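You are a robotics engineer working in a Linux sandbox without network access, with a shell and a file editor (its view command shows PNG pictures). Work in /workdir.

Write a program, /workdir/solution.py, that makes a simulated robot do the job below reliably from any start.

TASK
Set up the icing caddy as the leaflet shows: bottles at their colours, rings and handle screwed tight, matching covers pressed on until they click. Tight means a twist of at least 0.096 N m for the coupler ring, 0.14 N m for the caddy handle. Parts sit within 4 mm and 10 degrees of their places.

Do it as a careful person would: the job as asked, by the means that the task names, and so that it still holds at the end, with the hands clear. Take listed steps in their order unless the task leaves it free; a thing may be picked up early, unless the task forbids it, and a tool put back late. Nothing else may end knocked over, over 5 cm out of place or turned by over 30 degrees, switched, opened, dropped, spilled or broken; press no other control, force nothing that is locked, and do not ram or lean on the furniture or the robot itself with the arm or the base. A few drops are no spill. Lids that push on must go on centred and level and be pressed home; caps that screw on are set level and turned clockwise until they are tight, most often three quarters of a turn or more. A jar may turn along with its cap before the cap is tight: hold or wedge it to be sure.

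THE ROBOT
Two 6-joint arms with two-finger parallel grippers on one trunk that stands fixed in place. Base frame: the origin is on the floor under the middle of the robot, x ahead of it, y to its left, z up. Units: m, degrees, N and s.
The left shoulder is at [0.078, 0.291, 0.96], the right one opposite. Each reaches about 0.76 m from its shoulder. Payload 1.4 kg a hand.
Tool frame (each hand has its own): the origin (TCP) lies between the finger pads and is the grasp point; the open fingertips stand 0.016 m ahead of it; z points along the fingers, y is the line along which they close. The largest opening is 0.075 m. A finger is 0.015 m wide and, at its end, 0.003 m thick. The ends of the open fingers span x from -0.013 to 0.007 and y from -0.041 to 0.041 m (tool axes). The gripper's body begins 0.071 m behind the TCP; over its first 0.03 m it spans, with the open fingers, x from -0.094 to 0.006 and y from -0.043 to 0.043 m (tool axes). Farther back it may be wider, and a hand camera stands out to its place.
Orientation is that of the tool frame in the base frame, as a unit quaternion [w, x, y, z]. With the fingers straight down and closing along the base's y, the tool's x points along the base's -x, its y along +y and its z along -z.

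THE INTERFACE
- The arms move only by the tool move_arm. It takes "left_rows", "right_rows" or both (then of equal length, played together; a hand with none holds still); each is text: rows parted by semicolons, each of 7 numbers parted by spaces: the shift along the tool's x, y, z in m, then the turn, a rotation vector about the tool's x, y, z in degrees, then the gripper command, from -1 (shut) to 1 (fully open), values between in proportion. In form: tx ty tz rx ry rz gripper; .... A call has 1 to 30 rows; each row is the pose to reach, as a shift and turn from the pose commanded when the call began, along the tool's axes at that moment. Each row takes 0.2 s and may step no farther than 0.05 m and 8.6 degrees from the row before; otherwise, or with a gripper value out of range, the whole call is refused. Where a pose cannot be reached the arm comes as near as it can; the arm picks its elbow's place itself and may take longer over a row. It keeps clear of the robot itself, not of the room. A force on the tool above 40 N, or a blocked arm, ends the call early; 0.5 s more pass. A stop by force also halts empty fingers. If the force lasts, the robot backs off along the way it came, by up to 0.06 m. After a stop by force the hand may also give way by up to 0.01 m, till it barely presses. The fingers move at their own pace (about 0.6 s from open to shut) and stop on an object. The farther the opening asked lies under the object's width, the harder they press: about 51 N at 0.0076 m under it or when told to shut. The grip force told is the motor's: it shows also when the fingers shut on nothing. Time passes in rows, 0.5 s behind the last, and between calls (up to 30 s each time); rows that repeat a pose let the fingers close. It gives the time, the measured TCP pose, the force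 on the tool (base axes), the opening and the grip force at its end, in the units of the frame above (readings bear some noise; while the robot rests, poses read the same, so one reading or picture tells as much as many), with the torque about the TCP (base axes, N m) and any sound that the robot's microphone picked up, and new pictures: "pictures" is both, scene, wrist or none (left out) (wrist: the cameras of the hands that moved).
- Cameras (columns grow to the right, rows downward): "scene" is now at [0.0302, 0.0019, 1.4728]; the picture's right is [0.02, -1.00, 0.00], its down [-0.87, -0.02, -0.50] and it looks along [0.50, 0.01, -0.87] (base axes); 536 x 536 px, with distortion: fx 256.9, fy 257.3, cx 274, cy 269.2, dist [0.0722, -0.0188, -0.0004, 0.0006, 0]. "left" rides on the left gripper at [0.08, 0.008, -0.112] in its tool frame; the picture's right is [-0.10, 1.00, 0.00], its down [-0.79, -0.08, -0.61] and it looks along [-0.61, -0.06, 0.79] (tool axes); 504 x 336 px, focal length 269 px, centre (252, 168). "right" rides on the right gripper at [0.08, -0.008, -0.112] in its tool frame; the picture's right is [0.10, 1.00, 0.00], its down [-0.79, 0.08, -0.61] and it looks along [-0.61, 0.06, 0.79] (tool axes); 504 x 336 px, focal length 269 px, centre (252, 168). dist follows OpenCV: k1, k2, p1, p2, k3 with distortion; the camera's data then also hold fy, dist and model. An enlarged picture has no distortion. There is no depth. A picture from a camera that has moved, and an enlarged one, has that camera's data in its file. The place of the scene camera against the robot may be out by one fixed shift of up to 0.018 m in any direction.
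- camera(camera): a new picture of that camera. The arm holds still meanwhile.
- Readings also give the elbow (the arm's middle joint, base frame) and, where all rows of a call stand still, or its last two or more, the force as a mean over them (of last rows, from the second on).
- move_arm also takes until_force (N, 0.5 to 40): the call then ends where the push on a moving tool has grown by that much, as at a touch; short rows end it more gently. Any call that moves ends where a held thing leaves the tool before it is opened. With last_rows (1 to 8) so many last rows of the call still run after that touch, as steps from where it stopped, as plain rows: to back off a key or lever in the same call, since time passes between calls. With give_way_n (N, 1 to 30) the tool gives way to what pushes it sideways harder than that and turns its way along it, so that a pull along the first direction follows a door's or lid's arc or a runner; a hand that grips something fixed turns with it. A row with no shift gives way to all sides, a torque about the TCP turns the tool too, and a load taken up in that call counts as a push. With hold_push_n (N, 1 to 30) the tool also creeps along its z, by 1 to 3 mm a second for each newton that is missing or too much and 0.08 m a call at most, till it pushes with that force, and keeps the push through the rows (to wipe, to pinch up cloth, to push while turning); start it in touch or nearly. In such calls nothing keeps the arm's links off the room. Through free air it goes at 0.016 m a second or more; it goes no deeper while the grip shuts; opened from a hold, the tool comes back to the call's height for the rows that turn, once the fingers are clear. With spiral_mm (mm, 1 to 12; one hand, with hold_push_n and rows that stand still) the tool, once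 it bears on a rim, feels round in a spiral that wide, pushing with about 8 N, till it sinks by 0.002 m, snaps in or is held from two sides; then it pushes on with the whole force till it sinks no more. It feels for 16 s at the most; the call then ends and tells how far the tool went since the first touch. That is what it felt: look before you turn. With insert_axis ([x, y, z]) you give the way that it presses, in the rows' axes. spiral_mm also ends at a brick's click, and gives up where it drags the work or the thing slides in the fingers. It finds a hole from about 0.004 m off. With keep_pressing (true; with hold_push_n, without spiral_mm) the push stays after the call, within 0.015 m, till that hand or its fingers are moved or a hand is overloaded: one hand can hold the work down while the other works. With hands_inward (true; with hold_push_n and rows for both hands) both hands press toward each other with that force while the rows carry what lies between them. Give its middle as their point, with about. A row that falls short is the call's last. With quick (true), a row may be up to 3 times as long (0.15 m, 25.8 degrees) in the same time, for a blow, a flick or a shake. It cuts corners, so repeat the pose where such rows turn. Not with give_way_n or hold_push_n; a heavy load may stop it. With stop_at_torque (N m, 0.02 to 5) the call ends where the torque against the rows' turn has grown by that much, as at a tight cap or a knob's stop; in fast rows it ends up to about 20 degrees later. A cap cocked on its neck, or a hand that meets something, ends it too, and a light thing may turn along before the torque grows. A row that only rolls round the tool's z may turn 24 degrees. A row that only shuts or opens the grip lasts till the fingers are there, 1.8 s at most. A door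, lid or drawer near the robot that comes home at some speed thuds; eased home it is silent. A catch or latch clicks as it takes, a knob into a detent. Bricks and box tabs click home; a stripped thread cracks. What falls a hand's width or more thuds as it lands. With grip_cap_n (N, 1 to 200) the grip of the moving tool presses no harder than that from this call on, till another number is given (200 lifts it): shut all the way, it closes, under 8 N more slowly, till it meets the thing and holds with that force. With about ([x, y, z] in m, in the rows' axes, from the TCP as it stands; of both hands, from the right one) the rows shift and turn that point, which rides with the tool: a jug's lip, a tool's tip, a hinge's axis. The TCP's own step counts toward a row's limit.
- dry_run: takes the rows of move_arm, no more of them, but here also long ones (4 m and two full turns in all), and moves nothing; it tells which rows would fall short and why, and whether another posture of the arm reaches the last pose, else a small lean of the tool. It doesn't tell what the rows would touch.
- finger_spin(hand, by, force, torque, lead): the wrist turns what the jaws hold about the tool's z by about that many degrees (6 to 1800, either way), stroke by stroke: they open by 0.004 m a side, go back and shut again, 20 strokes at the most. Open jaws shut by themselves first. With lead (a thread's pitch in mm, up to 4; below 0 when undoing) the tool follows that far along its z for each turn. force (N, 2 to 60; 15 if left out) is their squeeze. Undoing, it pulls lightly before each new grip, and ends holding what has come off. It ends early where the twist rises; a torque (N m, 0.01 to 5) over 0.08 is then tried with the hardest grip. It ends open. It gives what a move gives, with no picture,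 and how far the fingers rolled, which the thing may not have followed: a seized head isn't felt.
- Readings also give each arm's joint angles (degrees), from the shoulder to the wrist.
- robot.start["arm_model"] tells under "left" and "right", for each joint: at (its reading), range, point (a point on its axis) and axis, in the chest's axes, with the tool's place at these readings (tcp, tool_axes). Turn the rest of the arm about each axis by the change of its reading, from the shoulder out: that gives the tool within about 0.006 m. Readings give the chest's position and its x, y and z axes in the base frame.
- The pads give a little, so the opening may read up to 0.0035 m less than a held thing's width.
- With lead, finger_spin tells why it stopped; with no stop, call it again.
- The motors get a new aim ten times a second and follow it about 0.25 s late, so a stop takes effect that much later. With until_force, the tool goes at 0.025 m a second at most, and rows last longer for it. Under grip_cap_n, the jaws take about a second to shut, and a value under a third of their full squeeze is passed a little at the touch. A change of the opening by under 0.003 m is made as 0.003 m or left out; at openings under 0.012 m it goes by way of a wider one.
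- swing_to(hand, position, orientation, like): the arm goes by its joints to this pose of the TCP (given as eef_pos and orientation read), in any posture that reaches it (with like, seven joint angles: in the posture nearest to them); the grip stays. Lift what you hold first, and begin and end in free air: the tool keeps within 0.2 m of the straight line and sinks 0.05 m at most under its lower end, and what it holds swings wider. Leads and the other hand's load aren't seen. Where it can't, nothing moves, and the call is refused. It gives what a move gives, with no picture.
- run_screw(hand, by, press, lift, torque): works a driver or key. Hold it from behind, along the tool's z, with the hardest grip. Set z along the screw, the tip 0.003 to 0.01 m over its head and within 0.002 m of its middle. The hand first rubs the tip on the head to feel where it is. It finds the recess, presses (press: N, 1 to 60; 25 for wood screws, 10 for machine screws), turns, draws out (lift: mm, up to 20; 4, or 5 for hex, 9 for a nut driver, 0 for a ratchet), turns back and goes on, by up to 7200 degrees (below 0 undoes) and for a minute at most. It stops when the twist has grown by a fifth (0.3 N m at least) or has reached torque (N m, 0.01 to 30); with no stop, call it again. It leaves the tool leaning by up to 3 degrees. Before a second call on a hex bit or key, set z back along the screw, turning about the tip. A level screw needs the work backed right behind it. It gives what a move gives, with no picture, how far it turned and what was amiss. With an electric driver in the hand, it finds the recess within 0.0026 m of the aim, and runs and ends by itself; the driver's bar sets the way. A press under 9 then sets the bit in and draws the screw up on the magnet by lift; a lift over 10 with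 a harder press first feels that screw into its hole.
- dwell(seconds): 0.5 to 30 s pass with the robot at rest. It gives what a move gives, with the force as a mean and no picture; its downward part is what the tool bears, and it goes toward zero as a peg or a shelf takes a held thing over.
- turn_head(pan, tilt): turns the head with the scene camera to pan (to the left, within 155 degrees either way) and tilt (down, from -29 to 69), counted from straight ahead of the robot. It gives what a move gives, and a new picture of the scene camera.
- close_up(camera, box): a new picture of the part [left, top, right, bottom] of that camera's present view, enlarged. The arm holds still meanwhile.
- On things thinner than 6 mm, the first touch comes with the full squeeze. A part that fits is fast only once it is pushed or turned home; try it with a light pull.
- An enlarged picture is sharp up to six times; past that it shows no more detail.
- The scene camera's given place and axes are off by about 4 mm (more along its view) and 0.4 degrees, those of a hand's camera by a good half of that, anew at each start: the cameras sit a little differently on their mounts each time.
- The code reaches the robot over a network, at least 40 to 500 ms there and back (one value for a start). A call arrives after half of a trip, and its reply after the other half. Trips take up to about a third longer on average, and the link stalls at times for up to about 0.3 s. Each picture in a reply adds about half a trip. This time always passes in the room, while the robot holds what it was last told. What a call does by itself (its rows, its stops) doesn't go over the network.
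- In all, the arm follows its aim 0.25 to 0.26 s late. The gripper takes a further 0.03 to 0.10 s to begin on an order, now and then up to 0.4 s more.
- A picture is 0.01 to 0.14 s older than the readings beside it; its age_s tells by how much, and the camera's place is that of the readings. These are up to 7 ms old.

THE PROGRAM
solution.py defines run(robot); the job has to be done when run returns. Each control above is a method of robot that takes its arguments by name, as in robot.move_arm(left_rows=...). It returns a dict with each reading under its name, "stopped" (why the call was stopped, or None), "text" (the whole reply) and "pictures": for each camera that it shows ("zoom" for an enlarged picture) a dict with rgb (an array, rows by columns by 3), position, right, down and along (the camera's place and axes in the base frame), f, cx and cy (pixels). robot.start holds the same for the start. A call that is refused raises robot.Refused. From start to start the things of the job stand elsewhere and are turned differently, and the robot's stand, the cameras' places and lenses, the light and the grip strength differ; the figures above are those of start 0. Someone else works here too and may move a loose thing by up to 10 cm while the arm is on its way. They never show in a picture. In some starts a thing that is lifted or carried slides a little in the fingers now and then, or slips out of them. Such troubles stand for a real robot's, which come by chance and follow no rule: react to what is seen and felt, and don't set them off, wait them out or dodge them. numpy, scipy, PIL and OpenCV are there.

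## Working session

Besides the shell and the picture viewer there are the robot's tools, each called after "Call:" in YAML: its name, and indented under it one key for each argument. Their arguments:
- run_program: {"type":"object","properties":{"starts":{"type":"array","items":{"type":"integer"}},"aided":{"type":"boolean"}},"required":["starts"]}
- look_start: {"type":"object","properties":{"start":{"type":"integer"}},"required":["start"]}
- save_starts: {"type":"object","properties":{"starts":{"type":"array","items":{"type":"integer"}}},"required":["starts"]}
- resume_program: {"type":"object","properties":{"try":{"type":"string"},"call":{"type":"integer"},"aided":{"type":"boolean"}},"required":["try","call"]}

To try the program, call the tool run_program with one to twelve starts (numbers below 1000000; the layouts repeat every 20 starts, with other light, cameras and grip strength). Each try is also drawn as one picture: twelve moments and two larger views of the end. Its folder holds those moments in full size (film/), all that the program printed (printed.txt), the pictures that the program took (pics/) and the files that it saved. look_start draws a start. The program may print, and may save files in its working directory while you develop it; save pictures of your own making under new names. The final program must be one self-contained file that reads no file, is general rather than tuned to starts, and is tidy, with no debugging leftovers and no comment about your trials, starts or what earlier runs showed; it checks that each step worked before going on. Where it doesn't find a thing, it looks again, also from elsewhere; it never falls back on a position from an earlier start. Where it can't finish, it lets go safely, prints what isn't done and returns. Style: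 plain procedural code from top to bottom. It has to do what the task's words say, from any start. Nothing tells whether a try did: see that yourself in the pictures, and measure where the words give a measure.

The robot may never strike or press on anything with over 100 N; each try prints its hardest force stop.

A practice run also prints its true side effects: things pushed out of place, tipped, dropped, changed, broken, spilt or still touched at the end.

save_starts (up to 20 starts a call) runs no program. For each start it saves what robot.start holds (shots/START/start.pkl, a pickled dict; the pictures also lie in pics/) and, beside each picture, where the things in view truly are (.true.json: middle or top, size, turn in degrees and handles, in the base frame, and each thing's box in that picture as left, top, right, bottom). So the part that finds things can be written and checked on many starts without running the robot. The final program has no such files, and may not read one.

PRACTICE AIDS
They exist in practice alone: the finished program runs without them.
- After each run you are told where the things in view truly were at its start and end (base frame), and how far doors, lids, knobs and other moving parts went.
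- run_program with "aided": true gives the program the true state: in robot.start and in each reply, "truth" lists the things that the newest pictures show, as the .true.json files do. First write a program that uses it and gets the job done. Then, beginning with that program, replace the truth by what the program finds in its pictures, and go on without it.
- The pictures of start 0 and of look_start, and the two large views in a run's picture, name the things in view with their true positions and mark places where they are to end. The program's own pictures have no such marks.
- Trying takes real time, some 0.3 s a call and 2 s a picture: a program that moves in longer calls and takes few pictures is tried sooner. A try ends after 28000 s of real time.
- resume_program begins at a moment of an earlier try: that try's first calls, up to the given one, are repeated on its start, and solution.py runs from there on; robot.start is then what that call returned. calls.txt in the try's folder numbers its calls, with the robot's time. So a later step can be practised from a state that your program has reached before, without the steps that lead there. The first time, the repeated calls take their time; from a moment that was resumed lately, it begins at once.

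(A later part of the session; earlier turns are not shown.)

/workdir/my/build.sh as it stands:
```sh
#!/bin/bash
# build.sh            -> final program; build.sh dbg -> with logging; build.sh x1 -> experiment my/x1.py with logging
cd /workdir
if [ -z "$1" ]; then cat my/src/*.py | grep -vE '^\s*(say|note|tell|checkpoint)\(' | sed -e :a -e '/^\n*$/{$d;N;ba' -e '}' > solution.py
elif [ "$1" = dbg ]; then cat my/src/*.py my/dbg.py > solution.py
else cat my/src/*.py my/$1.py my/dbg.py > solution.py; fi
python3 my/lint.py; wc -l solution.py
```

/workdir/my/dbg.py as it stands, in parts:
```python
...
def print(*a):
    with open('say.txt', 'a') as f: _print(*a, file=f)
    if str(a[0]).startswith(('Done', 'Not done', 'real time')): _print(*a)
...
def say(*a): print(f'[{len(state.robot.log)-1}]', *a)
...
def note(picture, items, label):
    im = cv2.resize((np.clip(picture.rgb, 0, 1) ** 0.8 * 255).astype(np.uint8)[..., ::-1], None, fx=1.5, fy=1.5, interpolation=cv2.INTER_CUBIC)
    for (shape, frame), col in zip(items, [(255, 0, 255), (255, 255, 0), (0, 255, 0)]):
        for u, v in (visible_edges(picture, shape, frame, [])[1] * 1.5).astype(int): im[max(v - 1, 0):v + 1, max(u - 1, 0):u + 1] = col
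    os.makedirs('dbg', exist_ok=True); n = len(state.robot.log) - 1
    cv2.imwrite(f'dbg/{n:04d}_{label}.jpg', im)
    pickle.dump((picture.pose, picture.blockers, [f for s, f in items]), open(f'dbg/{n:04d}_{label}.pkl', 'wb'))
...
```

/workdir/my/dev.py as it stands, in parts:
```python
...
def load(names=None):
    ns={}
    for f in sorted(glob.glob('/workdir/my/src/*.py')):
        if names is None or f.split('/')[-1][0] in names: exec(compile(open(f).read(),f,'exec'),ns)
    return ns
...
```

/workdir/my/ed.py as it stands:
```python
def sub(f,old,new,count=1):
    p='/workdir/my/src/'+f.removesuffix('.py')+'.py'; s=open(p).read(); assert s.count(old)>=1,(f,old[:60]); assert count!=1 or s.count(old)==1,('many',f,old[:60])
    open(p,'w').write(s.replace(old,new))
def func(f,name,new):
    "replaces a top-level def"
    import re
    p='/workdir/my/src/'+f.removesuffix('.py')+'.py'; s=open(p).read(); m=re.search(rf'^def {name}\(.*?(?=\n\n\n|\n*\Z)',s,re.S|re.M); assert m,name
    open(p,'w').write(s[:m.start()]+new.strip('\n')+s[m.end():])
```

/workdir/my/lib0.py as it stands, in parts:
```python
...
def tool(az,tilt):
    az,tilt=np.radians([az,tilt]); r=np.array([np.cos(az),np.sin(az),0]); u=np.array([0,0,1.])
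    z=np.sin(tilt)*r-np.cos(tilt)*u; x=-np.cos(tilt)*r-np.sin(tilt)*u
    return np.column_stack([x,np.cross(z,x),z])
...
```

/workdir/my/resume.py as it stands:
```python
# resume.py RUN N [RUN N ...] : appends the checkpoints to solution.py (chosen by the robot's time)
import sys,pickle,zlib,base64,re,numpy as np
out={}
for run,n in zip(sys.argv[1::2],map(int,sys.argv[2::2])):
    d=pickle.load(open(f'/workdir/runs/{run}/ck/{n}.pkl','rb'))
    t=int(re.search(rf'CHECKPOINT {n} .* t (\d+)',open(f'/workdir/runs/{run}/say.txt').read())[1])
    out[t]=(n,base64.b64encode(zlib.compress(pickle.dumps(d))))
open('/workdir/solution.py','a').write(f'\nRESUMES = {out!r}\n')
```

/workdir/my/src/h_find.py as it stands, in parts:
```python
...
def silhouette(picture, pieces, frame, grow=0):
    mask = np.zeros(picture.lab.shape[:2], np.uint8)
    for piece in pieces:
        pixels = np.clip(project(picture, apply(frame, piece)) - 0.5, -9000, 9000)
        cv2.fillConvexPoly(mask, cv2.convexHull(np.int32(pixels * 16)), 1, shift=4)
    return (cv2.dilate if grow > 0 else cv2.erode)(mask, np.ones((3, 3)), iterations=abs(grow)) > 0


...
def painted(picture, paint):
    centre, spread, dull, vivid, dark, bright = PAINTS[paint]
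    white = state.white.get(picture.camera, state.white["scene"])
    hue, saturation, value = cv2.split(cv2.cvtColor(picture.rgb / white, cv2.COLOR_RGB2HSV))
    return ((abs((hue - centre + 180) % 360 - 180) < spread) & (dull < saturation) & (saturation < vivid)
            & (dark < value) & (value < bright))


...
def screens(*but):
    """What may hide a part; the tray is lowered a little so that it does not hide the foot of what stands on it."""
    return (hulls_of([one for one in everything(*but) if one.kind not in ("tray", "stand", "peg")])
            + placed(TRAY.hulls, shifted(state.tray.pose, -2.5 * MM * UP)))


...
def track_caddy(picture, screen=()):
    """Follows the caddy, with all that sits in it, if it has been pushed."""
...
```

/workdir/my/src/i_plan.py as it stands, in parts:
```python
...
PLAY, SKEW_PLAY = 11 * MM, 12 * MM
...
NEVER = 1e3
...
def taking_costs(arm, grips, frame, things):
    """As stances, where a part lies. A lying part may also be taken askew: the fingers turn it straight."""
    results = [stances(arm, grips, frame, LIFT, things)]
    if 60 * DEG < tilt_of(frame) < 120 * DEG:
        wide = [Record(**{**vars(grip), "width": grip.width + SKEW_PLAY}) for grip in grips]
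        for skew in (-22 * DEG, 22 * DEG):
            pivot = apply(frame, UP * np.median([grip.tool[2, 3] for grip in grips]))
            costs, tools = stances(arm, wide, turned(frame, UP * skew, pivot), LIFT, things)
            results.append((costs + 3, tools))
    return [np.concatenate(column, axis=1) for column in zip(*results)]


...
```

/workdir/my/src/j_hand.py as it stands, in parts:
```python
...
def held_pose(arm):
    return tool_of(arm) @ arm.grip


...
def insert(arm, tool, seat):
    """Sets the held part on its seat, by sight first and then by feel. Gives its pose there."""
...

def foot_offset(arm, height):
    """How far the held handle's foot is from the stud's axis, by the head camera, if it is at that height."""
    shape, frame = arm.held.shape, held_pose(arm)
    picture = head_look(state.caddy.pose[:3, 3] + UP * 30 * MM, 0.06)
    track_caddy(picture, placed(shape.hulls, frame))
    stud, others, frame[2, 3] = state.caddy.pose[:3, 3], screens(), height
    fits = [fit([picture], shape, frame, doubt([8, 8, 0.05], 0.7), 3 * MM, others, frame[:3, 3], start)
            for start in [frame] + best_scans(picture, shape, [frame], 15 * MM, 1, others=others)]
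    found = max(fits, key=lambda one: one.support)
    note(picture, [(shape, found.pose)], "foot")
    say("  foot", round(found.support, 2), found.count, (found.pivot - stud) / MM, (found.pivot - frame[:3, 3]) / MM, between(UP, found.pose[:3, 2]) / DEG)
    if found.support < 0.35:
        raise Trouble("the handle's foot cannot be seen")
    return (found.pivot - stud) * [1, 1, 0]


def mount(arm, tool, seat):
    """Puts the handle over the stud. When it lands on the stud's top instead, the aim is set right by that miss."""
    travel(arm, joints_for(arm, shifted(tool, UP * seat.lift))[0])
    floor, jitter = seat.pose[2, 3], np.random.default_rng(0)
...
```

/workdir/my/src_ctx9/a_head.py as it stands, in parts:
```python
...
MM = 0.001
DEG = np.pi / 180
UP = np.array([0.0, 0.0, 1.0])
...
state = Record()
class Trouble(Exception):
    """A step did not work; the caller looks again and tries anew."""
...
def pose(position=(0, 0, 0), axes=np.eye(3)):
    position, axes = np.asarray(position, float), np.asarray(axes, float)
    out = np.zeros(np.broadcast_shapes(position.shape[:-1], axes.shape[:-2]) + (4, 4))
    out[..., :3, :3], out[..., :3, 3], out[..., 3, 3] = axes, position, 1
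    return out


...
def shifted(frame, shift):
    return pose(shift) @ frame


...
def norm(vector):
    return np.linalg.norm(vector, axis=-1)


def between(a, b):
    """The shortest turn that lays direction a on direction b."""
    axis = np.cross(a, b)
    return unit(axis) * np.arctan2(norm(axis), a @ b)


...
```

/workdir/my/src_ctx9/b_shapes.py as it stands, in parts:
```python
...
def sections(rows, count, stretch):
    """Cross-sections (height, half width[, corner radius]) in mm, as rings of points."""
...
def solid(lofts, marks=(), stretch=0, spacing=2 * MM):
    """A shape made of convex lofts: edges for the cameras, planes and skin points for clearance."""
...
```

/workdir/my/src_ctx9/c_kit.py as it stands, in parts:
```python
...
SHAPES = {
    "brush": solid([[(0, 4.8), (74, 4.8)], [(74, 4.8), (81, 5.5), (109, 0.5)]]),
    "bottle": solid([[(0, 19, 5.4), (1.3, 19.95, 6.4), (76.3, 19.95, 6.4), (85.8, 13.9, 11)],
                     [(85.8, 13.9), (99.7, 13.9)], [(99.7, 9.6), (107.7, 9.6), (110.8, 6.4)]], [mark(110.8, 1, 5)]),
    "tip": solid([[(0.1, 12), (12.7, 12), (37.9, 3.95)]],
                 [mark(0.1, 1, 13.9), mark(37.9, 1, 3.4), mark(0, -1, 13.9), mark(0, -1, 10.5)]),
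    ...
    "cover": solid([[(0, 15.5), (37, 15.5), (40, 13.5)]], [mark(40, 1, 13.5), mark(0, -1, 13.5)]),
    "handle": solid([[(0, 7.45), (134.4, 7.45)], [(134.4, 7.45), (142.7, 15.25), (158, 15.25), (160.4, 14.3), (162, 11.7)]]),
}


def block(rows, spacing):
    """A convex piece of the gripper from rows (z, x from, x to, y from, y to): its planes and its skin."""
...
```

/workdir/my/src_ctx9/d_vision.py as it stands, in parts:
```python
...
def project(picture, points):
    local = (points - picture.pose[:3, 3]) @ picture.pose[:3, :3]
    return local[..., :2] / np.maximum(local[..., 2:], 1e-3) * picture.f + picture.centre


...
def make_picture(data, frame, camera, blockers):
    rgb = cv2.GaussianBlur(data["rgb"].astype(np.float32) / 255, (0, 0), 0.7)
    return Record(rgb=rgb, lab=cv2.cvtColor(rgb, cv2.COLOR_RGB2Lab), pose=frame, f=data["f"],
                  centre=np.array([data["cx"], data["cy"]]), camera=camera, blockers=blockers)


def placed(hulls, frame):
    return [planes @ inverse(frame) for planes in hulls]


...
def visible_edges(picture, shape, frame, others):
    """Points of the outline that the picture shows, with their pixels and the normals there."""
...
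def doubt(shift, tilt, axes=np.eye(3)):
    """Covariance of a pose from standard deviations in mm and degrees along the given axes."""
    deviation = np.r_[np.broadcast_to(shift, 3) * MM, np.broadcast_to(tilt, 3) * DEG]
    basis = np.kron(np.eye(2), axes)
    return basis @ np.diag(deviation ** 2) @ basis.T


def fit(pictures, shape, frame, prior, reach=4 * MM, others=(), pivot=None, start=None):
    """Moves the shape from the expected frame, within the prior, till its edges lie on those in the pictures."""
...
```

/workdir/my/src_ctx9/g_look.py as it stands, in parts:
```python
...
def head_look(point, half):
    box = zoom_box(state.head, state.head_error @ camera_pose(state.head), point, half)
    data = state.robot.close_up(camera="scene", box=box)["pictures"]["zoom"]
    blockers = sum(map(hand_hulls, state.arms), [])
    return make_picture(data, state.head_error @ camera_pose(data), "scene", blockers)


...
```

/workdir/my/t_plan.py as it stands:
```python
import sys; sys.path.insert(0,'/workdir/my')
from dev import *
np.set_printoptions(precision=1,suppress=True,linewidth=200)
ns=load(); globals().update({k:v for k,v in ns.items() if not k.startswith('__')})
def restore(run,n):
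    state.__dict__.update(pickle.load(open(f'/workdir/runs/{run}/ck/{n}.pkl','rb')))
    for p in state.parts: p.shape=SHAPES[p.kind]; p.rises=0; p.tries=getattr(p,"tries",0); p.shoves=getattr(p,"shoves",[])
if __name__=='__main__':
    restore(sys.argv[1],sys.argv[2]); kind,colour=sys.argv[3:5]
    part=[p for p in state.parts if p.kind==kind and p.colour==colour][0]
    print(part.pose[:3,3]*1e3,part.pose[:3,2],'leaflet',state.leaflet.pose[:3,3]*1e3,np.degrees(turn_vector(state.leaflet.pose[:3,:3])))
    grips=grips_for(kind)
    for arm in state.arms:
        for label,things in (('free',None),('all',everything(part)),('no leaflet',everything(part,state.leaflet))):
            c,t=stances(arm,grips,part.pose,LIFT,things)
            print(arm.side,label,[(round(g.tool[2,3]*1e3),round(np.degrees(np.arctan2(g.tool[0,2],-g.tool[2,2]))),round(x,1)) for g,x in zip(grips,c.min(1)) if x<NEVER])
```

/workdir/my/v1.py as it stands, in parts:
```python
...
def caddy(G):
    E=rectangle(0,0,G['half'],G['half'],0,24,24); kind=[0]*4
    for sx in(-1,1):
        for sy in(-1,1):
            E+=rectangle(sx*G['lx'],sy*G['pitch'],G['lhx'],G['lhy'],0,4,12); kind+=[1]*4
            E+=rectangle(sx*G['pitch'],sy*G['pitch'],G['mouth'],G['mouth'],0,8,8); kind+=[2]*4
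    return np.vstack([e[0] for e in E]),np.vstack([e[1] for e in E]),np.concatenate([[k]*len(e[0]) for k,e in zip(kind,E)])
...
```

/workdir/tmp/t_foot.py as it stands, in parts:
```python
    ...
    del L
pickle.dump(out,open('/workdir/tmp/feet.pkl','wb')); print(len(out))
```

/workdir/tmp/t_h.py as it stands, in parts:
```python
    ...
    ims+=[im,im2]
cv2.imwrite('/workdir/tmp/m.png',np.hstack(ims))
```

```bash
cd /workdir && cat > tmp/t_foot2.py <<'E'
import sys; sys.path.insert(0,'/workdir/my')
from t_plan import *
shape=SHAPES['handle']; stem=solid([[(0,7.45),(90,7.45)]]); stem.edges=stem.edges[stem.edges[:,2]<.089]
foot=[sections([(0,7.45),(25,7.45)],24,0).reshape(-1,3)]; ims=[]
for run,n,ck,d,(P,blockers,(F,)),sup,a,b in pickle.load(open('/workdir/tmp/feet.pkl','rb')):
    restore(run,ck); [p for p in state.parts if p.kind=='handle'][0].pose=None
    d=dict(d); d['rgb']=cv2.imdecode(d['rgb'],1); pic=make_picture(d,P,'scene',blockers); frame=shifted(F,-b*MM); others=screens(); stud=F[:3,3]-a*MM
    mask=painted(pic,'handle')
    fits=[fit([pic],stem,frame,doubt([8,8,.05],.7),3*MM,others,frame[:3,3],shifted(frame,s*MM)) for s in np.mgrid[-12:13:4,-10:11:5,0:1].reshape(3,-1).T]
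    for o in fits: o.share=mask[silhouette(pic,foot,o.pose)].mean(); o.mark=o.support*o.share
    f=max(fits,key=lambda o:o.mark); rival=max((o.mark for o in fits if norm(o.pivot-f.pivot)>2*MM),default=0)
    new=(f.pivot-stud)[:2]*1e3; odd=norm(new-a[:2])>1 or f.mark<.5
    if odd:
        print(run[2:],n,sup,a[:2],'|',f'{f.support:.2f} x {f.share:.2f} = {f.mark:.2f} {new} rival {rival:.2f}',flush=True)
        im=(np.clip(d['rgb']/255,0,1)**.7*255).astype(np.uint8)[...,::-1].copy(); im=cv2.resize(im,None,fx=2,fy=2,interpolation=cv2.INTER_CUBIC)
        for u,v in (visible_edges(pic,stem,f.pose,[])[1]*2).astype(int): im[v-1:v+1,u-1:u+1]=(255,0,255)
        u,v=(project(pic,stud*[1,1,0]+UP*state.caddy.pose[2,3])*2).astype(int); im=im[v-190:v+50,u-110:u+110].copy(); cv2.putText(im,f'{run[9:]} {n}',(2,14),0,.5,(0,255,255)); ims.append(im)
ims+=[ims[0]*0]*(-len(ims)%6); cv2.imwrite('/workdir/tmp/m.png',np.vstack([np.hstack(ims[k:k+6]) for k in range(0,len(ims),6)]))
E
python3 tmp/t_foot2.py
```

```text
0_start11 1415 0.71 [-1.4  1.9] | 0.69 x 0.23 = 0.16 [-1.3  2. ] rival 0.13
0_start11 1419 0.61 [-3.4  0.5] | 0.59 x 0.11 = 0.06 [ 2.6 -0.5] rival 0.06
0_start11 1423 0.74 [4.7 0.4] | 0.29 x 0.10 = 0.03 [ 12.  -11.9] rival 0.02
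0_start11 1428 0.68 [-0.5  0.1] | 0.30 x 0.20 = 0.06 [ 11.3 -11.7] rival 0.05
0_start13 1293 0.65 [ 3.1 -5. ] | 0.65 x 0.38 = 0.25 [ 3.1 -5.1] rival 0.18
0_start13 1297 0.64 [-0.5  0.2] | 0.59 x 0.19 = 0.11 [ 2.5 -0.1] rival 0.11
0_start19 1216 0.65 [ 3.1 -4.5] | 0.65 x 0.29 = 0.19 [ 3.1 -4.5] rival 0.17
0_start19 1219 0.71 [-3.4  3. ] | 0.71 x 0.23 = 0.16 [-3.3  3. ] rival 0.11
0_start19 1223 0.67 [-2.4  0.7] | 0.67 x 0.19 = 0.13 [-2.4  0.6] rival 0.07
0_start19 1228 0.64 [ 9.5 14.5] | 0.61 x 0.21 = 0.13 [ 4.9 -0.2] rival 0.09
0_start19 1232 0.68 [-3.6 -1.9] | 0.68 x 0.26 = 0.18 [-3.6 -1.9] rival 0.17
0_start19 1237 0.66 [-0.6  0.3] | 0.61 x 0.19 = 0.12 [ 3.2 -0.1] rival 0.10
0_start26 1536 0.67 [ 0.4 -1.1] | 0.72 x 0.29 = 0.21 [ 0.4 -1.2] rival 0.19
0_start26 1540 0.64 [-0.9  0.5] | 0.64 x 0.25 = 0.16 [ 5.3 -0.7] rival 0.12
0_start27 1211 0.68 [ 3.1 -2.4] | 0.70 x 0.36 = 0.25 [ 3.1 -2.5] rival 0.19
0_start27 1215 0.65 [-0.5  0.2] | 0.60 x 0.23 = 0.14 [1.3 0.2] rival 0.10
0_start29 1194 0.7 [ 1.2 -2.8] | 0.74 x 0.43 = 0.31 [ 1.1 -2.9] rival 0.28
0_start29 1197 0.67 [-4.7  1.1] | 0.74 x 0.35 = 0.26 [-4.6  1. ] rival 0.23
0_start29 1202 0.65 [-3.8  0.4] | 0.63 x 0.35 = 0.22 [ 2.  -0.1] rival 0.22
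0_start29 1207 0.39 [ 3.5 -5.9] | 0.59 x 0.39 = 0.23 [ 5.8 -6.8] rival 0.17
0_start29 1212 0.39 [-10.1  14.4] | 0.33 x 0.26 = 0.09 [ 7.4 -3.4] rival 0.07
0_start29 1217 0.41 [ 5.9 -9.1] | 0.41 x 0.25 = 0.10 [ 8.6 -7.3] rival 0.06
0_start29 1222 0.41 [ 3.5 13.8] | 0.36 x 0.31 = 0.11 [ 8.7 -3. ] rival 0.09
0_start29 1227 0.45 [ 5.1 -9.1] | 0.52 x 0.24 = 0.12 [ 4.9 -8.3] rival 0.06
0_start29 1232 0.63 [ 7.7 -9.4] | 0.68 x 0.49 = 0.33 [ 7.7 -9.8] rival 0.20
0_start29 1236 0.33 [-3.1  1.4] | 0.66 x 0.36 = 0.23 [ 0.1 -0. ] rival 0.15
0_start29 1267 0.75 [-0.3 -2. ] | 0.75 x 0.44 = 0.33 [-0.3 -2. ] rival 0.29
0_start29 1271 0.65 [-3.6  0.3] | 0.64 x 0.34 = 0.22 [ 2.8 -0.2] rival 0.21
0_start29 1275 0.73 [ 3.8 -0.6] | 0.73 x 0.34 = 0.25 [ 3.8 -0.6] rival 0.22
0_start29 1280 0.66 [-3.5  0.2] | 0.66 x 0.36 = 0.24 [ 3.3 -0.2] rival 0.23
0_start29 1284 0.74 [ 4.7 -0.5] | 0.73 x 0.36 = 0.26 [ 4.7 -0.5] rival 0.25
0_start29 1288 0.73 [-2.9  2.1] | 0.73 x 0.38 = 0.28 [-2.9  2.1] rival 0.26
0_start29 1292 0.75 [-6.2  3. ] | 0.75 x 0.38 = 0.28 [-6.2  3. ] rival 0.27
0_start29 1296 0.63 [1.8 2.1] | 0.63 x 0.44 = 0.28 [4.3 2.1] rival 0.28
0_start29 1301 0.75 [-2.6 -0.2] | 0.74 x 0.43 = 0.32 [-2.7 -0.1] rival 0.29
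0_start29 1305 0.62 [-3.7  0.4] | 0.64 x 0.32 = 0.21 [ 2.1 -0.1] rival 0.20
0_start29 1309 0.71 [ 6.5 -2. ] | 0.71 x 0.35 = 0.25 [ 6.5 -2. ] rival 0.24
0_start29 1314 0.7 [-0.3  0.1] | 0.70 x 0.30 = 0.21 [-0.3  0.1] rival 0.20
1_start1 1229 0.71 [ 3.4 -3.3] | 0.72 x 0.22 = 0.16 [ 3.4 -3.3] rival 0.15
1_start1 1233 0.7 [-0.5  0.3] | 0.63 x 0.25 = 0.16 [5.3 0.4] rival 0.12
1_start16 1254 0.72 [ 2.2 -2. ] | 0.72 x 0.35 = 0.25 [ 2.2 -2.1] rival 0.20
1_start16 1258 0.61 [-2.9  0.4] | 0.60 x 0.23 = 0.14 [ 1.5 -0.2] rival 0.10
1_start17 1478 0.65 [ 2.4 -3.3] | 0.55 x 0.27 = 0.15 [ 7.3 -2.3] rival 0.15
1_start17 1481 0.66 [-3.4  0. ] | 0.59 x 0.11 = 0.07 [2.  1.2] rival 0.06
1_start17 1485 0.66 [ 4.9 -2.5] | 0.57 x 0.24 = 0.13 [10.1 -1.5] rival 0.11
1_start17 1490 0.65 [-0.4  0.4] | 0.56 x 0.15 = 0.09 [5.8 1.4] rival 0.07
1_start22 1223 0.65 [-2.5  0. ] | 0.63 x 0.41 = 0.26 [-2.5  0. ] rival 0.17
1_start22 1227 0.56 [-0.7  0.3] | 0.47 x 0.23 = 0.11 [3.6 0.7] rival 0.09
1_start28 1220 0.62 [ 3.4 -6.4] | 0.63 x 0.36 = 0.22 [ 3.4 -6.5] rival 0.15
1_start28 1224 0.66 [-0.2  0.3] | 0.60 x 0.19 = 0.12 [ 3.2 -0. ] rival 0.10
1_start32 1430 0.66 [-0.1 -2.6] | 0.65 x 0.22 = 0.14 [-0.  -2.7] rival 0.13
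1_start32 1434 0.64 [-0.5  0.1] | 0.58 x 0.12 = 0.07 [ 3.4 -0.1] rival 0.05
1_start34 1526 0.73 [5.9 3.7] | 0.71 x 0.24 = 0.17 [5.9 3.8] rival 0.10
1_start34 1530 0.72 [-0.5  0.1] | 0.66 x 0.20 = 0.13 [ 4.5 -0.9] rival 0.11
1_start38 1323 0.66 [ 1.2 -2.7] | 0.70 x 0.21 = 0.14 [ 1.2 -2.7] rival 0.10
1_start38 1326 0.64 [-3.2  2.9] | 0.67 x 0.15 = 0.10 [-3.2  2.9] rival 0.08
1_start38 1330 0.66 [-3.1  3.8] | 0.59 x 0.15 = 0.09 [2.6 2. ] rival 0.07
1_start38 1334 0.67 [-2.5  4.3] | 0.62 x 0.12 = 0.07 [1.7 3.1] rival 0.07
1_start38 1339 0.63 [-4.   1.3] | 0.61 x 0.14 = 0.09 [ 3.3 -0.9] rival 0.06
1_start38 1344 0.46 [-0.8 -5.1] | 0.49 x 0.21 = 0.10 [ 8.9 -8.4] rival 0.09
1_start38 1349 0.35 [ 0.3 -4.9] | 0.56 x 0.23 = 0.13 [ 9.5 -8.2] rival 0.09
1_start38 1354 0.35 [-2.2  8. ] | 0.30 x 0.14 = 0.04 [ 0.8 -4.2] rival 0.03
1_start38 1387 0.43 [-16.6  -2.2] | 0.54 x 0.27 = 0.14 [ 6.6 -7.9] rival 0.12
1_start38 1390 0.34 [-4.7  2.2] | 0.62 x 0.38 = 0.24 [21.  -4.9] rival 0.23
1_start38 1421 0.46 [-7.5 -5.3] | 0.57 x 0.25 = 0.14 [ 2.5 -7.7] rival 0.13
1_start38 1424 0.31 [-5.1  4.2] | 0.37 x 0.28 = 0.10 [-2.7 -0.4] rival 0.10
1_start38 1455 0.75 [-2.8 -2.2] | 0.65 x 0.29 = 0.19 [ 3.3 -3.6] rival 0.18
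1_start38 1459 0.65 [-0.5 -0.1] | 0.63 x 0.23 = 0.15 [ 3.7 -1.1] rival 0.12
1_start4 1278 0.72 [ 3.4 -3.1] | 0.72 x 0.27 = 0.19 [ 3.4 -3.1] rival 0.17
1_start4 1282 0.69 [-0.4  0.2] | 0.62 x 0.17 = 0.10 [ 2.9 -0. ] rival 0.09
1_start5 1286 0.72 [0.5 1.6] | 0.70 x 0.27 = 0.19 [0.5 1.6] rival 0.14
1_start5 1290 0.65 [-0.5  0. ] | 0.61 x 0.25 = 0.15 [ 5.4 -0.8] rival 0.12
```

View /workdir/tmp/m.png

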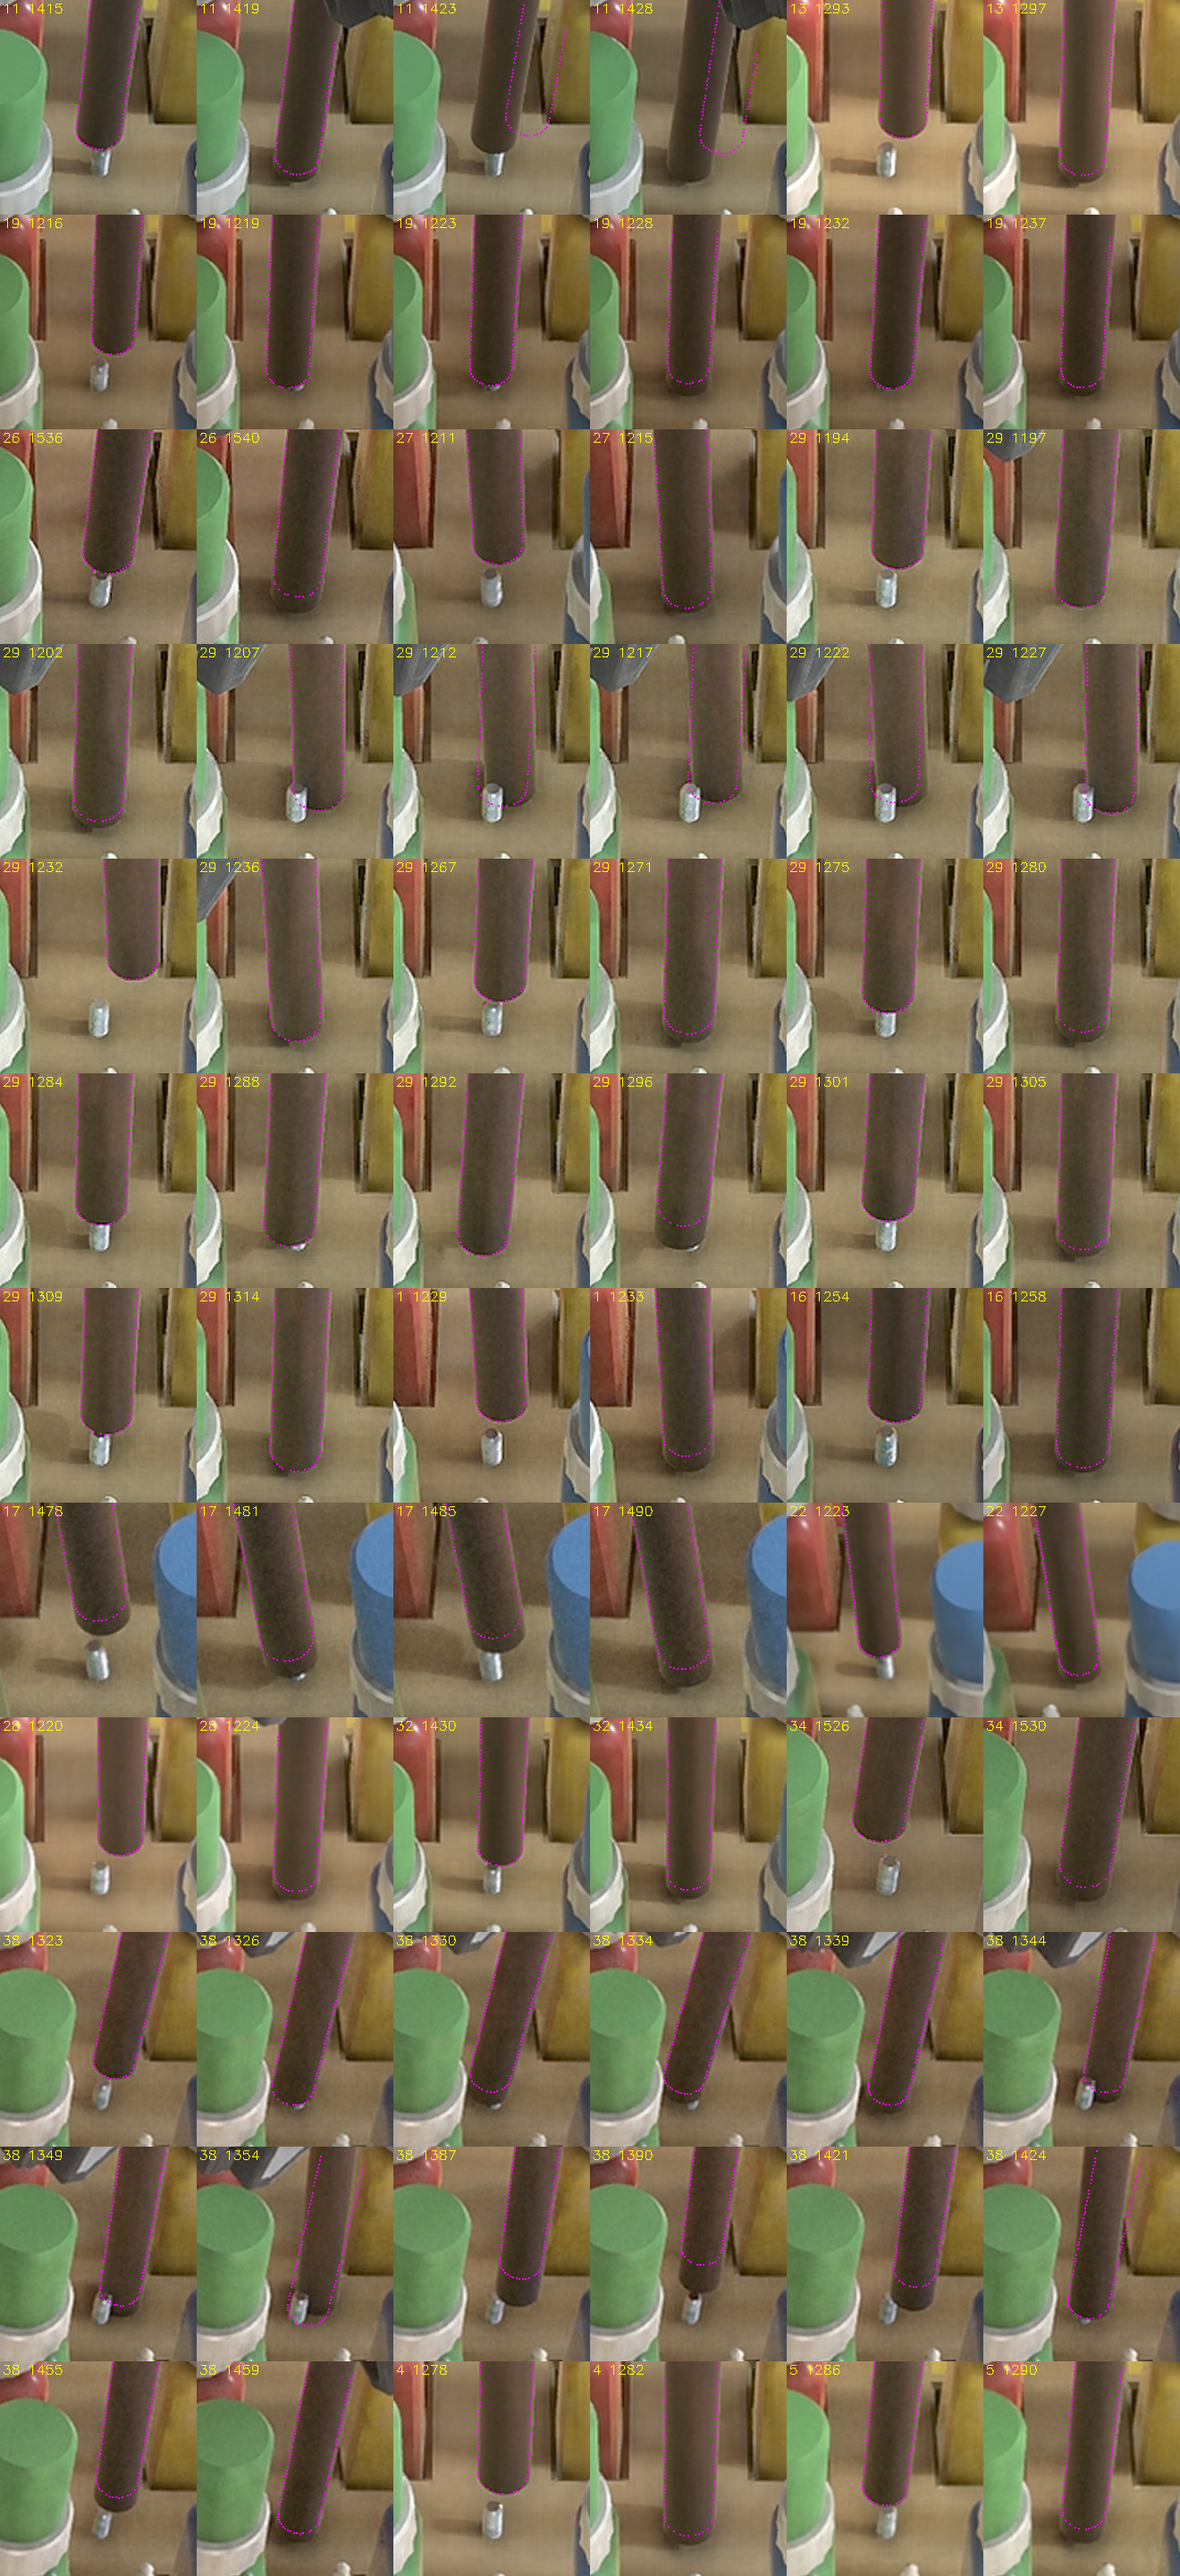

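```bash
cd /workdir && python3 - <<'E'
s=open('tmp/t_foot2.py').read()
s=s.replace("doubt([8,8,.05],.7)","doubt([8,8,.05],1.5)")
s=s.replace("for o in fits: o.share=mask[silhouette(pic,foot,o.pose)].mean(); o.mark=o.support*o.share","""for o in fits: o.share=np.median(pic.lab[silhouette(pic,foot,o.pose),0])
    dark=min(o.share for o in fits)
    for o in fits: o.mark=o.support*(o.share<1.3*dark); o.share/=dark""")
s=s.replace("norm(new-a[:2])>1 or f.mark<.5","norm(new-a[:2])>1.2 or f.mark<.5").replace("im[v-190:v+50,u-110:u+110]","im[v-130:v+30,u-70:u+90]").replace('%6','%7').replace('k+6','k+7').replace('len(ims),6','len(ims),7')
open('tmp/t_foot2.py','w').write(s)
E
python3 tmp/t_foot2.py
```

```text
0_start11 1419 0.61 [-3.4  0.5] | 0.64 x 1.00 = 0.64 [-0.4  0.1] rival 0.60
0_start19 1228 0.64 [ 9.5 14.5] | 0.64 x 1.01 = 0.64 [-0.5  0.3] rival 0.61
0_start29 1202 0.65 [-3.8  0.4] | 0.70 x 1.00 = 0.70 [-0.4 -0. ] rival 0.64
0_start29 1207 0.39 [ 3.5 -5.9] | 0.65 x 1.00 = 0.65 [ 5.8 -6.9] rival 0.56
0_start29 1212 0.39 [-10.1  14.4] | 0.63 x 1.00 = 0.63 [ 7.1 -5.5] rival 0.58
0_start29 1217 0.41 [ 5.9 -9.1] | 0.46 x 1.00 = 0.46 [ 8.6 -8.1] rival 0.41
0_start29 1222 0.41 [ 3.5 13.8] | 0.64 x 1.00 = 0.64 [ 7.2 -5. ] rival 0.58
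0_start29 1236 0.33 [-3.1  1.4] | 0.68 x 1.00 = 0.68 [ 0.1 -0.2] rival 0.61
0_start29 1271 0.65 [-3.6  0.3] | 0.70 x 1.01 = 0.70 [-0.3 -0.1] rival 0.65
0_start29 1280 0.66 [-3.5  0.2] | 0.70 x 1.00 = 0.70 [-0.3  0. ] rival 0.67
0_start29 1296 0.63 [1.8 2.1] | 0.75 x 1.00 = 0.75 [-4.1  2.9] rival 0.64
0_start29 1305 0.62 [-3.7  0.4] | 0.69 x 1.01 = 0.69 [-0.4  0.1] rival 0.65
1_start16 1258 0.61 [-2.9  0.4] | 0.66 x 1.00 = 0.66 [-0.3  0. ] rival 0.62
1_start38 1339 0.63 [-4.   1.3] | 0.64 x 1.00 = 0.64 [-0.6  0.1] rival 0.63
1_start38 1344 0.46 [-0.8 -5.1] | 0.58 x 1.00 = 0.58 [ 4.  -7.3] rival 0.49
1_start38 1349 0.35 [ 0.3 -4.9] | 0.63 x 1.00 = 0.63 [ 5.  -7.5] rival 0.59
1_start38 1354 0.35 [-2.2  8. ] | 0.48 x 1.03 = 0.48 [ 0.6 -5.6] rival 0.39
1_start38 1387 0.43 [-16.6  -2.2] | 0.69 x 1.00 = 0.69 [-5.5 -5.4] rival 0.61
1_start38 1390 0.34 [-4.7  2.2] | 0.71 x 1.00 = 0.71 [ 8.6 -2.9] rival 0.63
1_start38 1424 0.31 [-5.1  4.2] | 0.72 x 1.01 = 0.72 [-3. -1.] rival 0.61
1_start38 1459 0.65 [-0.5 -0.1] | 0.63 x 1.04 = 0.63 [ 3.5 -1.1] rival 0.63
```

View /workdir/tmp/m.png

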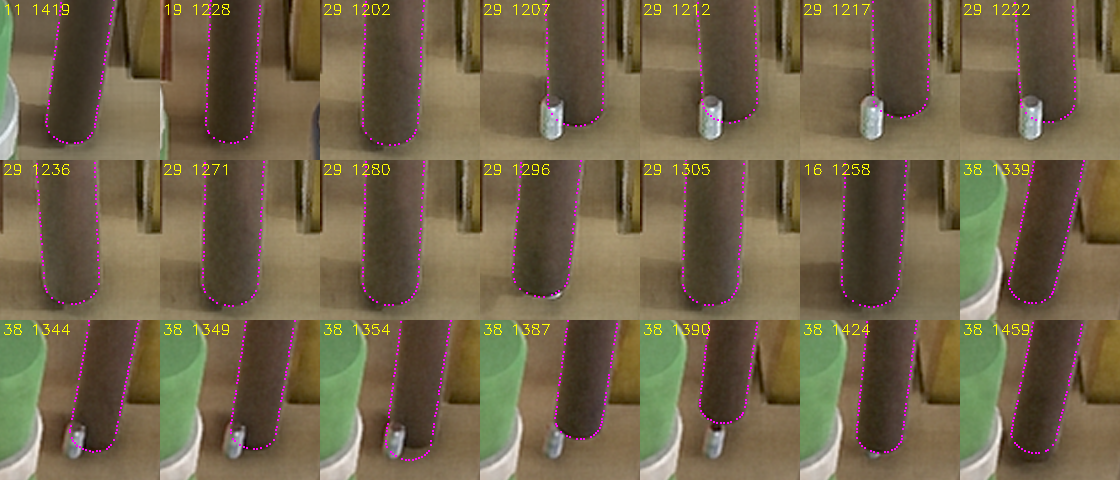

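```bash
cd /workdir && python3 - <<'E'
import sys; sys.path.insert(0,'my')
from ed import *
func('j_hand','foot_offset','''def foot_offset(arm, height):
    """How far the held handle's foot is from the stud's axis, by the head camera, if it is at that height."""
    frame, others = held_pose(arm), screens()
    picture = head_look(state.caddy.pose[:3, 3] + UP * 30 * MM, 0.06)
    track_caddy(picture, placed(arm.held.shape.hulls, frame))
    stud, frame[2, 3] = np.r_[state.caddy.pose[:2, 3], height], height
    shifts = [*np.mgrid[-12:13:4, -10:11:5, 0:1].reshape(3, -1).T * MM, stud - frame[:3, 3]]
    fits = [fit([picture], STEM, frame, doubt([8, 8, 0.05], 1.5), 3 * MM, others, frame[:3, 3], shifted(frame, shift))
            for shift in shifts]
    # The stem is darker than anything round it.
    shades = [np.median(picture.lab[silhouette(picture, STEM.pieces[:1], one.pose), 0]) for one in fits]
    found = max((one for one, shade in zip(fits, shades) if shade <= 1.3 * min(shades)),
                key=lambda one: one.support - 4 * norm(one.pivot - stud))
    note(picture, [(STEM, found.pose)], "foot")
    say("  foot", round(found.support, 2), found.count, (found.pivot - stud) / MM, (found.pivot - frame[:3, 3]) / MM, between(UP, found.pose[:3, 2]) / DEG)
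    if found.support < 0.35:
        raise Trouble("the handle's foot cannot be seen")
    return (found.pivot - stud) * [1, 1, 0]
''')
sub('c_kit','''(160.4, 14.3), (162, 11.7)]]),
}
''','''(160.4, 14.3), (162, 11.7)]]),
}
STEM = solid([[(0, 7.45), (25, 7.45)], [(25, 7.45), (90, 7.45)]])
STEM.edges = STEM.edges[(STEM.edges[:, 2] < 0.1 * MM) | (STEM.edges[:, 5] != 0)]
''')
sub('i_plan','''        wide = [Record(**{**vars(grip), "width": grip.width + SKEW_PLAY}) for grip in grips]
''','''        wide = [Record(**{**vars(grip), "width": grip.width + SKEW_PLAY}) for grip in grips]
        by_ends = np.array([[abs(grip.tool[2, 1]) > 0.7] for grip in grips])
''')
sub('i_plan','results.append((costs + 3, tools))','results.append((costs + 3 + NEVER * by_ends, tools))')
sub('i_plan','A lying part may also be taken askew: the fingers turn it straight.','A lying part may also be taken askew by its sides, which turns it straight.')
E
my/build.sh dbg; cat > tmp/t_foot3.py <<'E'
import sys; sys.path.insert(0,'/workdir/my')
from t_plan import *
print(len(STEM.edges),np.unique(STEM.edges[:,5].round(3)))
res=[]
for run,n,ck,d,(P,blockers,(F,)),sup,a,b in pickle.load(open('/workdir/tmp/feet.pkl','rb')):
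    restore(run,ck); h=[p for p in state.parts if p.kind=='handle'][0]; h.pose=None
    d=dict(d); d['rgb']=cv2.imdecode(d['rgb'],1); pic=make_picture(d,P,'scene',blockers); frame=shifted(F,-b*MM); stud=F[:3,3]-a*MM; state.caddy.pose[:2,3]=stud[:2]
    ns.update(head_look=lambda *a:pic,track_caddy=lambda *a:0,held_pose=lambda arm:frame.copy(),note=lambda *a:0,say=lambda *a:res.append(a))
    new=foot_offset(Record(held=h),frame[2,3])[:2]*1e3
    if norm(new-a[:2])>1.2: print(run[9:],n,res[-1][1],new,end='; ')
print(min(r[1] for r in res))
E
python3 tmp/t_foot3.py
```

```text
undefined experiment in run
2105 solution.py
1800 [0. 1.]
11 1419 0.64 [-0.4  0.1]; 19 1228 0.64 [-0.5  0.2]; 29 1202 0.7 [-0.4 -0. ]; 29 1207 0.64 [ 5.8 -6.9]; 29 1212 0.64 [ 7.  -5.4]; 29 1217 0.47 [ 8.7 -8.2]; 29 1222 0.63 [ 7.1 -5. ]; 29 1236 0.68 [ 0.1 -0.2]; 29 1271 0.71 [-0.3 -0.1]; 29 1280 0.71 [-0.3 -0. ]; 29 1296 0.75 [-4.1  2.9]; 29 1305 0.69 [-0.4  0.1]; 16 1258 0.66 [-0.3  0. ]; 38 1339 0.64 [-0.6  0.1]; 38 1344 0.56 [ 3.9 -7.2]; 38 1349 0.61 [ 4.5 -7.3]; 38 1354 0.48 [ 0.7 -5.6]; 38 1387 0.7 [-5.5 -5.4]; 38 1390 0.7 [ 8.6 -2.9]; 38 1424 0.71 [-2.9 -1.1]; 0.47
```

```bash
cd /workdir && cat runs/031_*/say.txt | grep -E "Setback|STOP|EXCEPTION|REFUSED" | sed -E 's/\[[0-9]+\]//; s/(red|green|blue|yellow) //' | cut -c1-100 | sort | uniq -c | sort -rn; for r in 4 22; do grep -B7 "lies badly" runs/031_start$r/say.txt | grep -vE "caddy" | cut -c1-150; done;  grep -B7 "out of reach\." runs/031_start22/say.txt | cut -c1-150; grep -B6 -A12 "slipped" runs/031_start32/say.txt | cut -c1-150
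```

```text
     20 Setback: the handle was not found.
     15 Setback: neither a grip nor a push reaches the cover.
     10 Setback: no grip reaches the cover yet.
      8 Setback: the fingers did not get the cover.
      4 Setback: the tip is not where it was.
      4 Setback: the cover lies the other way round.
      3 Setback: the handle's foot cannot be seen.
      2 Setback: the fingers did not get the handle.
      2 Setback: the cover lies badly in the fingers.
      1 Setback: the ring is not where it was.
      1 Setback: the cover is not where it was.
      1 Setback: the bottle slipped out of the fingers.
      1 Setback: the bottle is not where it was.
      1 Setback: the bottle does not go on its seat.
      1 Setback: a move is out of reach.
      1    STOP stopped in row 6 (left hand): the held thing left the tool; the commanded pose is now the me
[1108] search yellow cover 0.73 (array([ 0.65, -0.12,  0.78]), np.float64(86.0))
[1108] PLAN yellow cover right -40 7.1 1 [16. 55. 81. -4. 93.  3.] [ 11.  45.  72.  52.  50. 104.]
[1112]   part yellow cover 0.69 39 [-0.99 -1.36 -2.25] [0.01 0.08 0.38]
[1115]   reach 2 [-0.31 -0.63  1.01] 0.48
[1116]   width 29.5 31.0
[1120]   held 0.71 92 1 [-13.44  -0.3   13.49] [-127.82    0.09 -124.8 ]
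[1120]   seat 0.67 34 [-0.09 -0.24 -0.52]
Setback: the yellow cover lies badly in the fingers.
[1151] search blue cover 0.64 (array([ 0.66, -0.13,  0.78]), np.float64(86.0))
[1151] PLAN blue cover right -40 4.9 1 [ 21.  51.  85.  -2. 104.  14.] [ 60.  50.  62.  67. 129. -90.]
[1155]   part blue cover 0.54 60 [-1.   -3.24 -8.37] [-0.01  0.8  -0.05]
[1156]   reach 0 [ 0.85 -0.32 -0.99] 0.24
[1157]   width 29.5 31.0
[1162]   held 0.72 72 1 [-15.05  -0.39  26.3 ] [140.31  -0.4  112.54]
[1162]   seat 0.44 49 [0.16 0.12 0.07]
Setback: the blue cover lies badly in the fingers.
[1095]   seat 0.55 131 [-1.44 -0.29  1.42]
[1095]   sits scene 0.77 99 [-0.2  -0.43 -1.23] 0.5
[1095]    TRUTH [([0.516, 0.037, 0.899], 164.0, 0)] believed [526.  34. 899.]
=== CHECKPOINT 1095 cover green t 2626
[1097]   caddy 0.77 303 [-0.03 -0.04 -0.  ] -0.01
[1099] PLAN green cover right 90 11.3 2 [  2.  76.  34.  47.  43. -61.] [  8.  33. 112.  44.  88.   8.]
[1103]   part green cover 0.65 70 [ 4.86 -1.02 -2.05] [0.28 0.91 0.15]
Setback: a move is out of reach.
[141] PLAN yellow bottle left 120 13.1 2 [13. 63. 56. 22. 95.  7.] [ 39.  17. 136.   5.  67. -47.]
[145]   part yellow bottle 0.69 170 [-3.2   0.45 -1.21] [ 1.02  2.86 -1.41]
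[148]   reach 2 [-0.68 -0.71  0.03] 0.28
[149]   width 40.2 41.0
  [151] STOP stopped in row 6 (left hand): the held thing left the tool; the commanded pose is now the measured one []
  [151] heard thud
Setback: the yellow bottle slipped out of the fingers.
=== CHECKPOINT 152 bottle yellow t 382
[156]   caddy 0.76 455 [-0.02  0.    0.  ] 0.0
[160] check tip 0.26 0.36
[167] search yellow bottle 0.55 (array([0.63, 0.22, 0.77]), np.float64(89.0))
[167] search tip 0.47 (array([ 0.5 , -0.27,  0.78]), np.float64(109.0))
[167] PLAN yellow bottle left 130 12.2 2 [ 7. 62. 61. 16. 83. -2.] [ 34.  16. 143.  -6.  58. -48.]
[171]   part yellow bottle 0.63 166 [-1.26  0.26 -3.56] [ 5.22  1.01 -0.75]
[172]   reach 0 [ 1.22  0.62 -0.4 ] 0.14
[173]   width 39.4 41.0
[177]   held 0.7 137 1 [-0.17 -0.44  0.71] [-0.17 -0.5  -0.67]
[178]   reach 0 [ 0.6  -0.41  1.02] 0.28
[179]   put [ 1.21 -1.46  1.65]
```

```bash
cd /workdir && python3 my/resume.py 031_start35 1294
```

```text
(no output)
```

Call:
resume_program:
  try: "031_start35"
  call: 1294
  aided: true

```text
start 35: the program ran to its end; ended at 3482 s after 368 calls; force stops 0; side effects: none; picture: runs/032_start35/film.png
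truly, at the start (base frame, m): red icing bottle middle [0.425, 0.13, 0.821], turned -90.0 degrees; icing tip middle [0.355, -0.067, 0.773], turned -166.0 degrees; yellow icing bottle middle [0.53, 0.21, 0.821], turned -90.0 degrees; icing tip middle [0.653, -0.065, 0.773], turned -50.0 degrees; green icing bottle middle [0.53, 0.13, 0.821], turned -90.0 degrees; icing tip middle [0.382, -0.228, 0.785], turned -43.0 degrees; blue icing bottle middle [0.425, 0.21, 0.821], turned -90.0 degrees; icing tip middle [0.607, -0.196, 0.785], turned 121.0 degrees; coupler ring middle [0.485, -0.15, 0.774], turned -90.0 degrees; red tip cover middle [0.78, -0.277, 0.77], turned 167.0 degrees; coupler ring middle [0.485, -0.21, 0.774], turned -90.0 degrees; yellow tip cover middle [0.555, -0.15, 0.786], turned -90.0 degrees; coupler ring middle [0.485, -0.27, 0.774], turned -90.0 degrees; green tip cover middle [0.558, -0.292, 0.781], turned 166.0 degrees; coupler ring middle [0.485, -0.33, 0.774], turned -90.0 degrees; blue tip cover middle [0.535, -0.235, 0.781], turned -104.0 degrees
truly, at the end (base frame, m): red icing bottle middle [0.515, 0.023, 0.829], turned -91.0 degrees; icing tip middle [0.515, 0.023, 0.893], turned -149.0 degrees; yellow icing bottle middle [0.515, -0.061, 0.829], turned -91.0 degrees; green icing bottle middle [0.431, 0.022, 0.829], turned 178.0 degrees; blue icing bottle middle [0.431, -0.061, 0.829], turned 178.0 degrees; tip brush middle [0.406, -0.02, 0.828], turned -135.0 degrees; coupler ring middle [0.431, -0.061, 0.87], turned -32.0 degrees; red tip cover middle [0.515, 0.023, 0.899], turned 2.0 degrees; coupler ring middle [0.431, 0.022, 0.87], turned -17.0 degrees; yellow tip cover middle [0.516, -0.061, 0.899], turned -76.0 degrees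; coupler ring middle [0.515, -0.061, 0.87], turned -31.0 degrees; green tip cover middle [0.43, 0.021, 0.899], turned -135.0 degrees; coupler ring middle [0.515, 0.023, 0.87], turned -1.0 degrees; blue tip cover middle [0.431, -0.062, 0.899], turned 137.0 degrees; caddy handle middle [0.473, -0.019, 0.88], turned -32.0 degrees
Done.
real time 1081 robot 1023 calls 369 sim 3482.4
```

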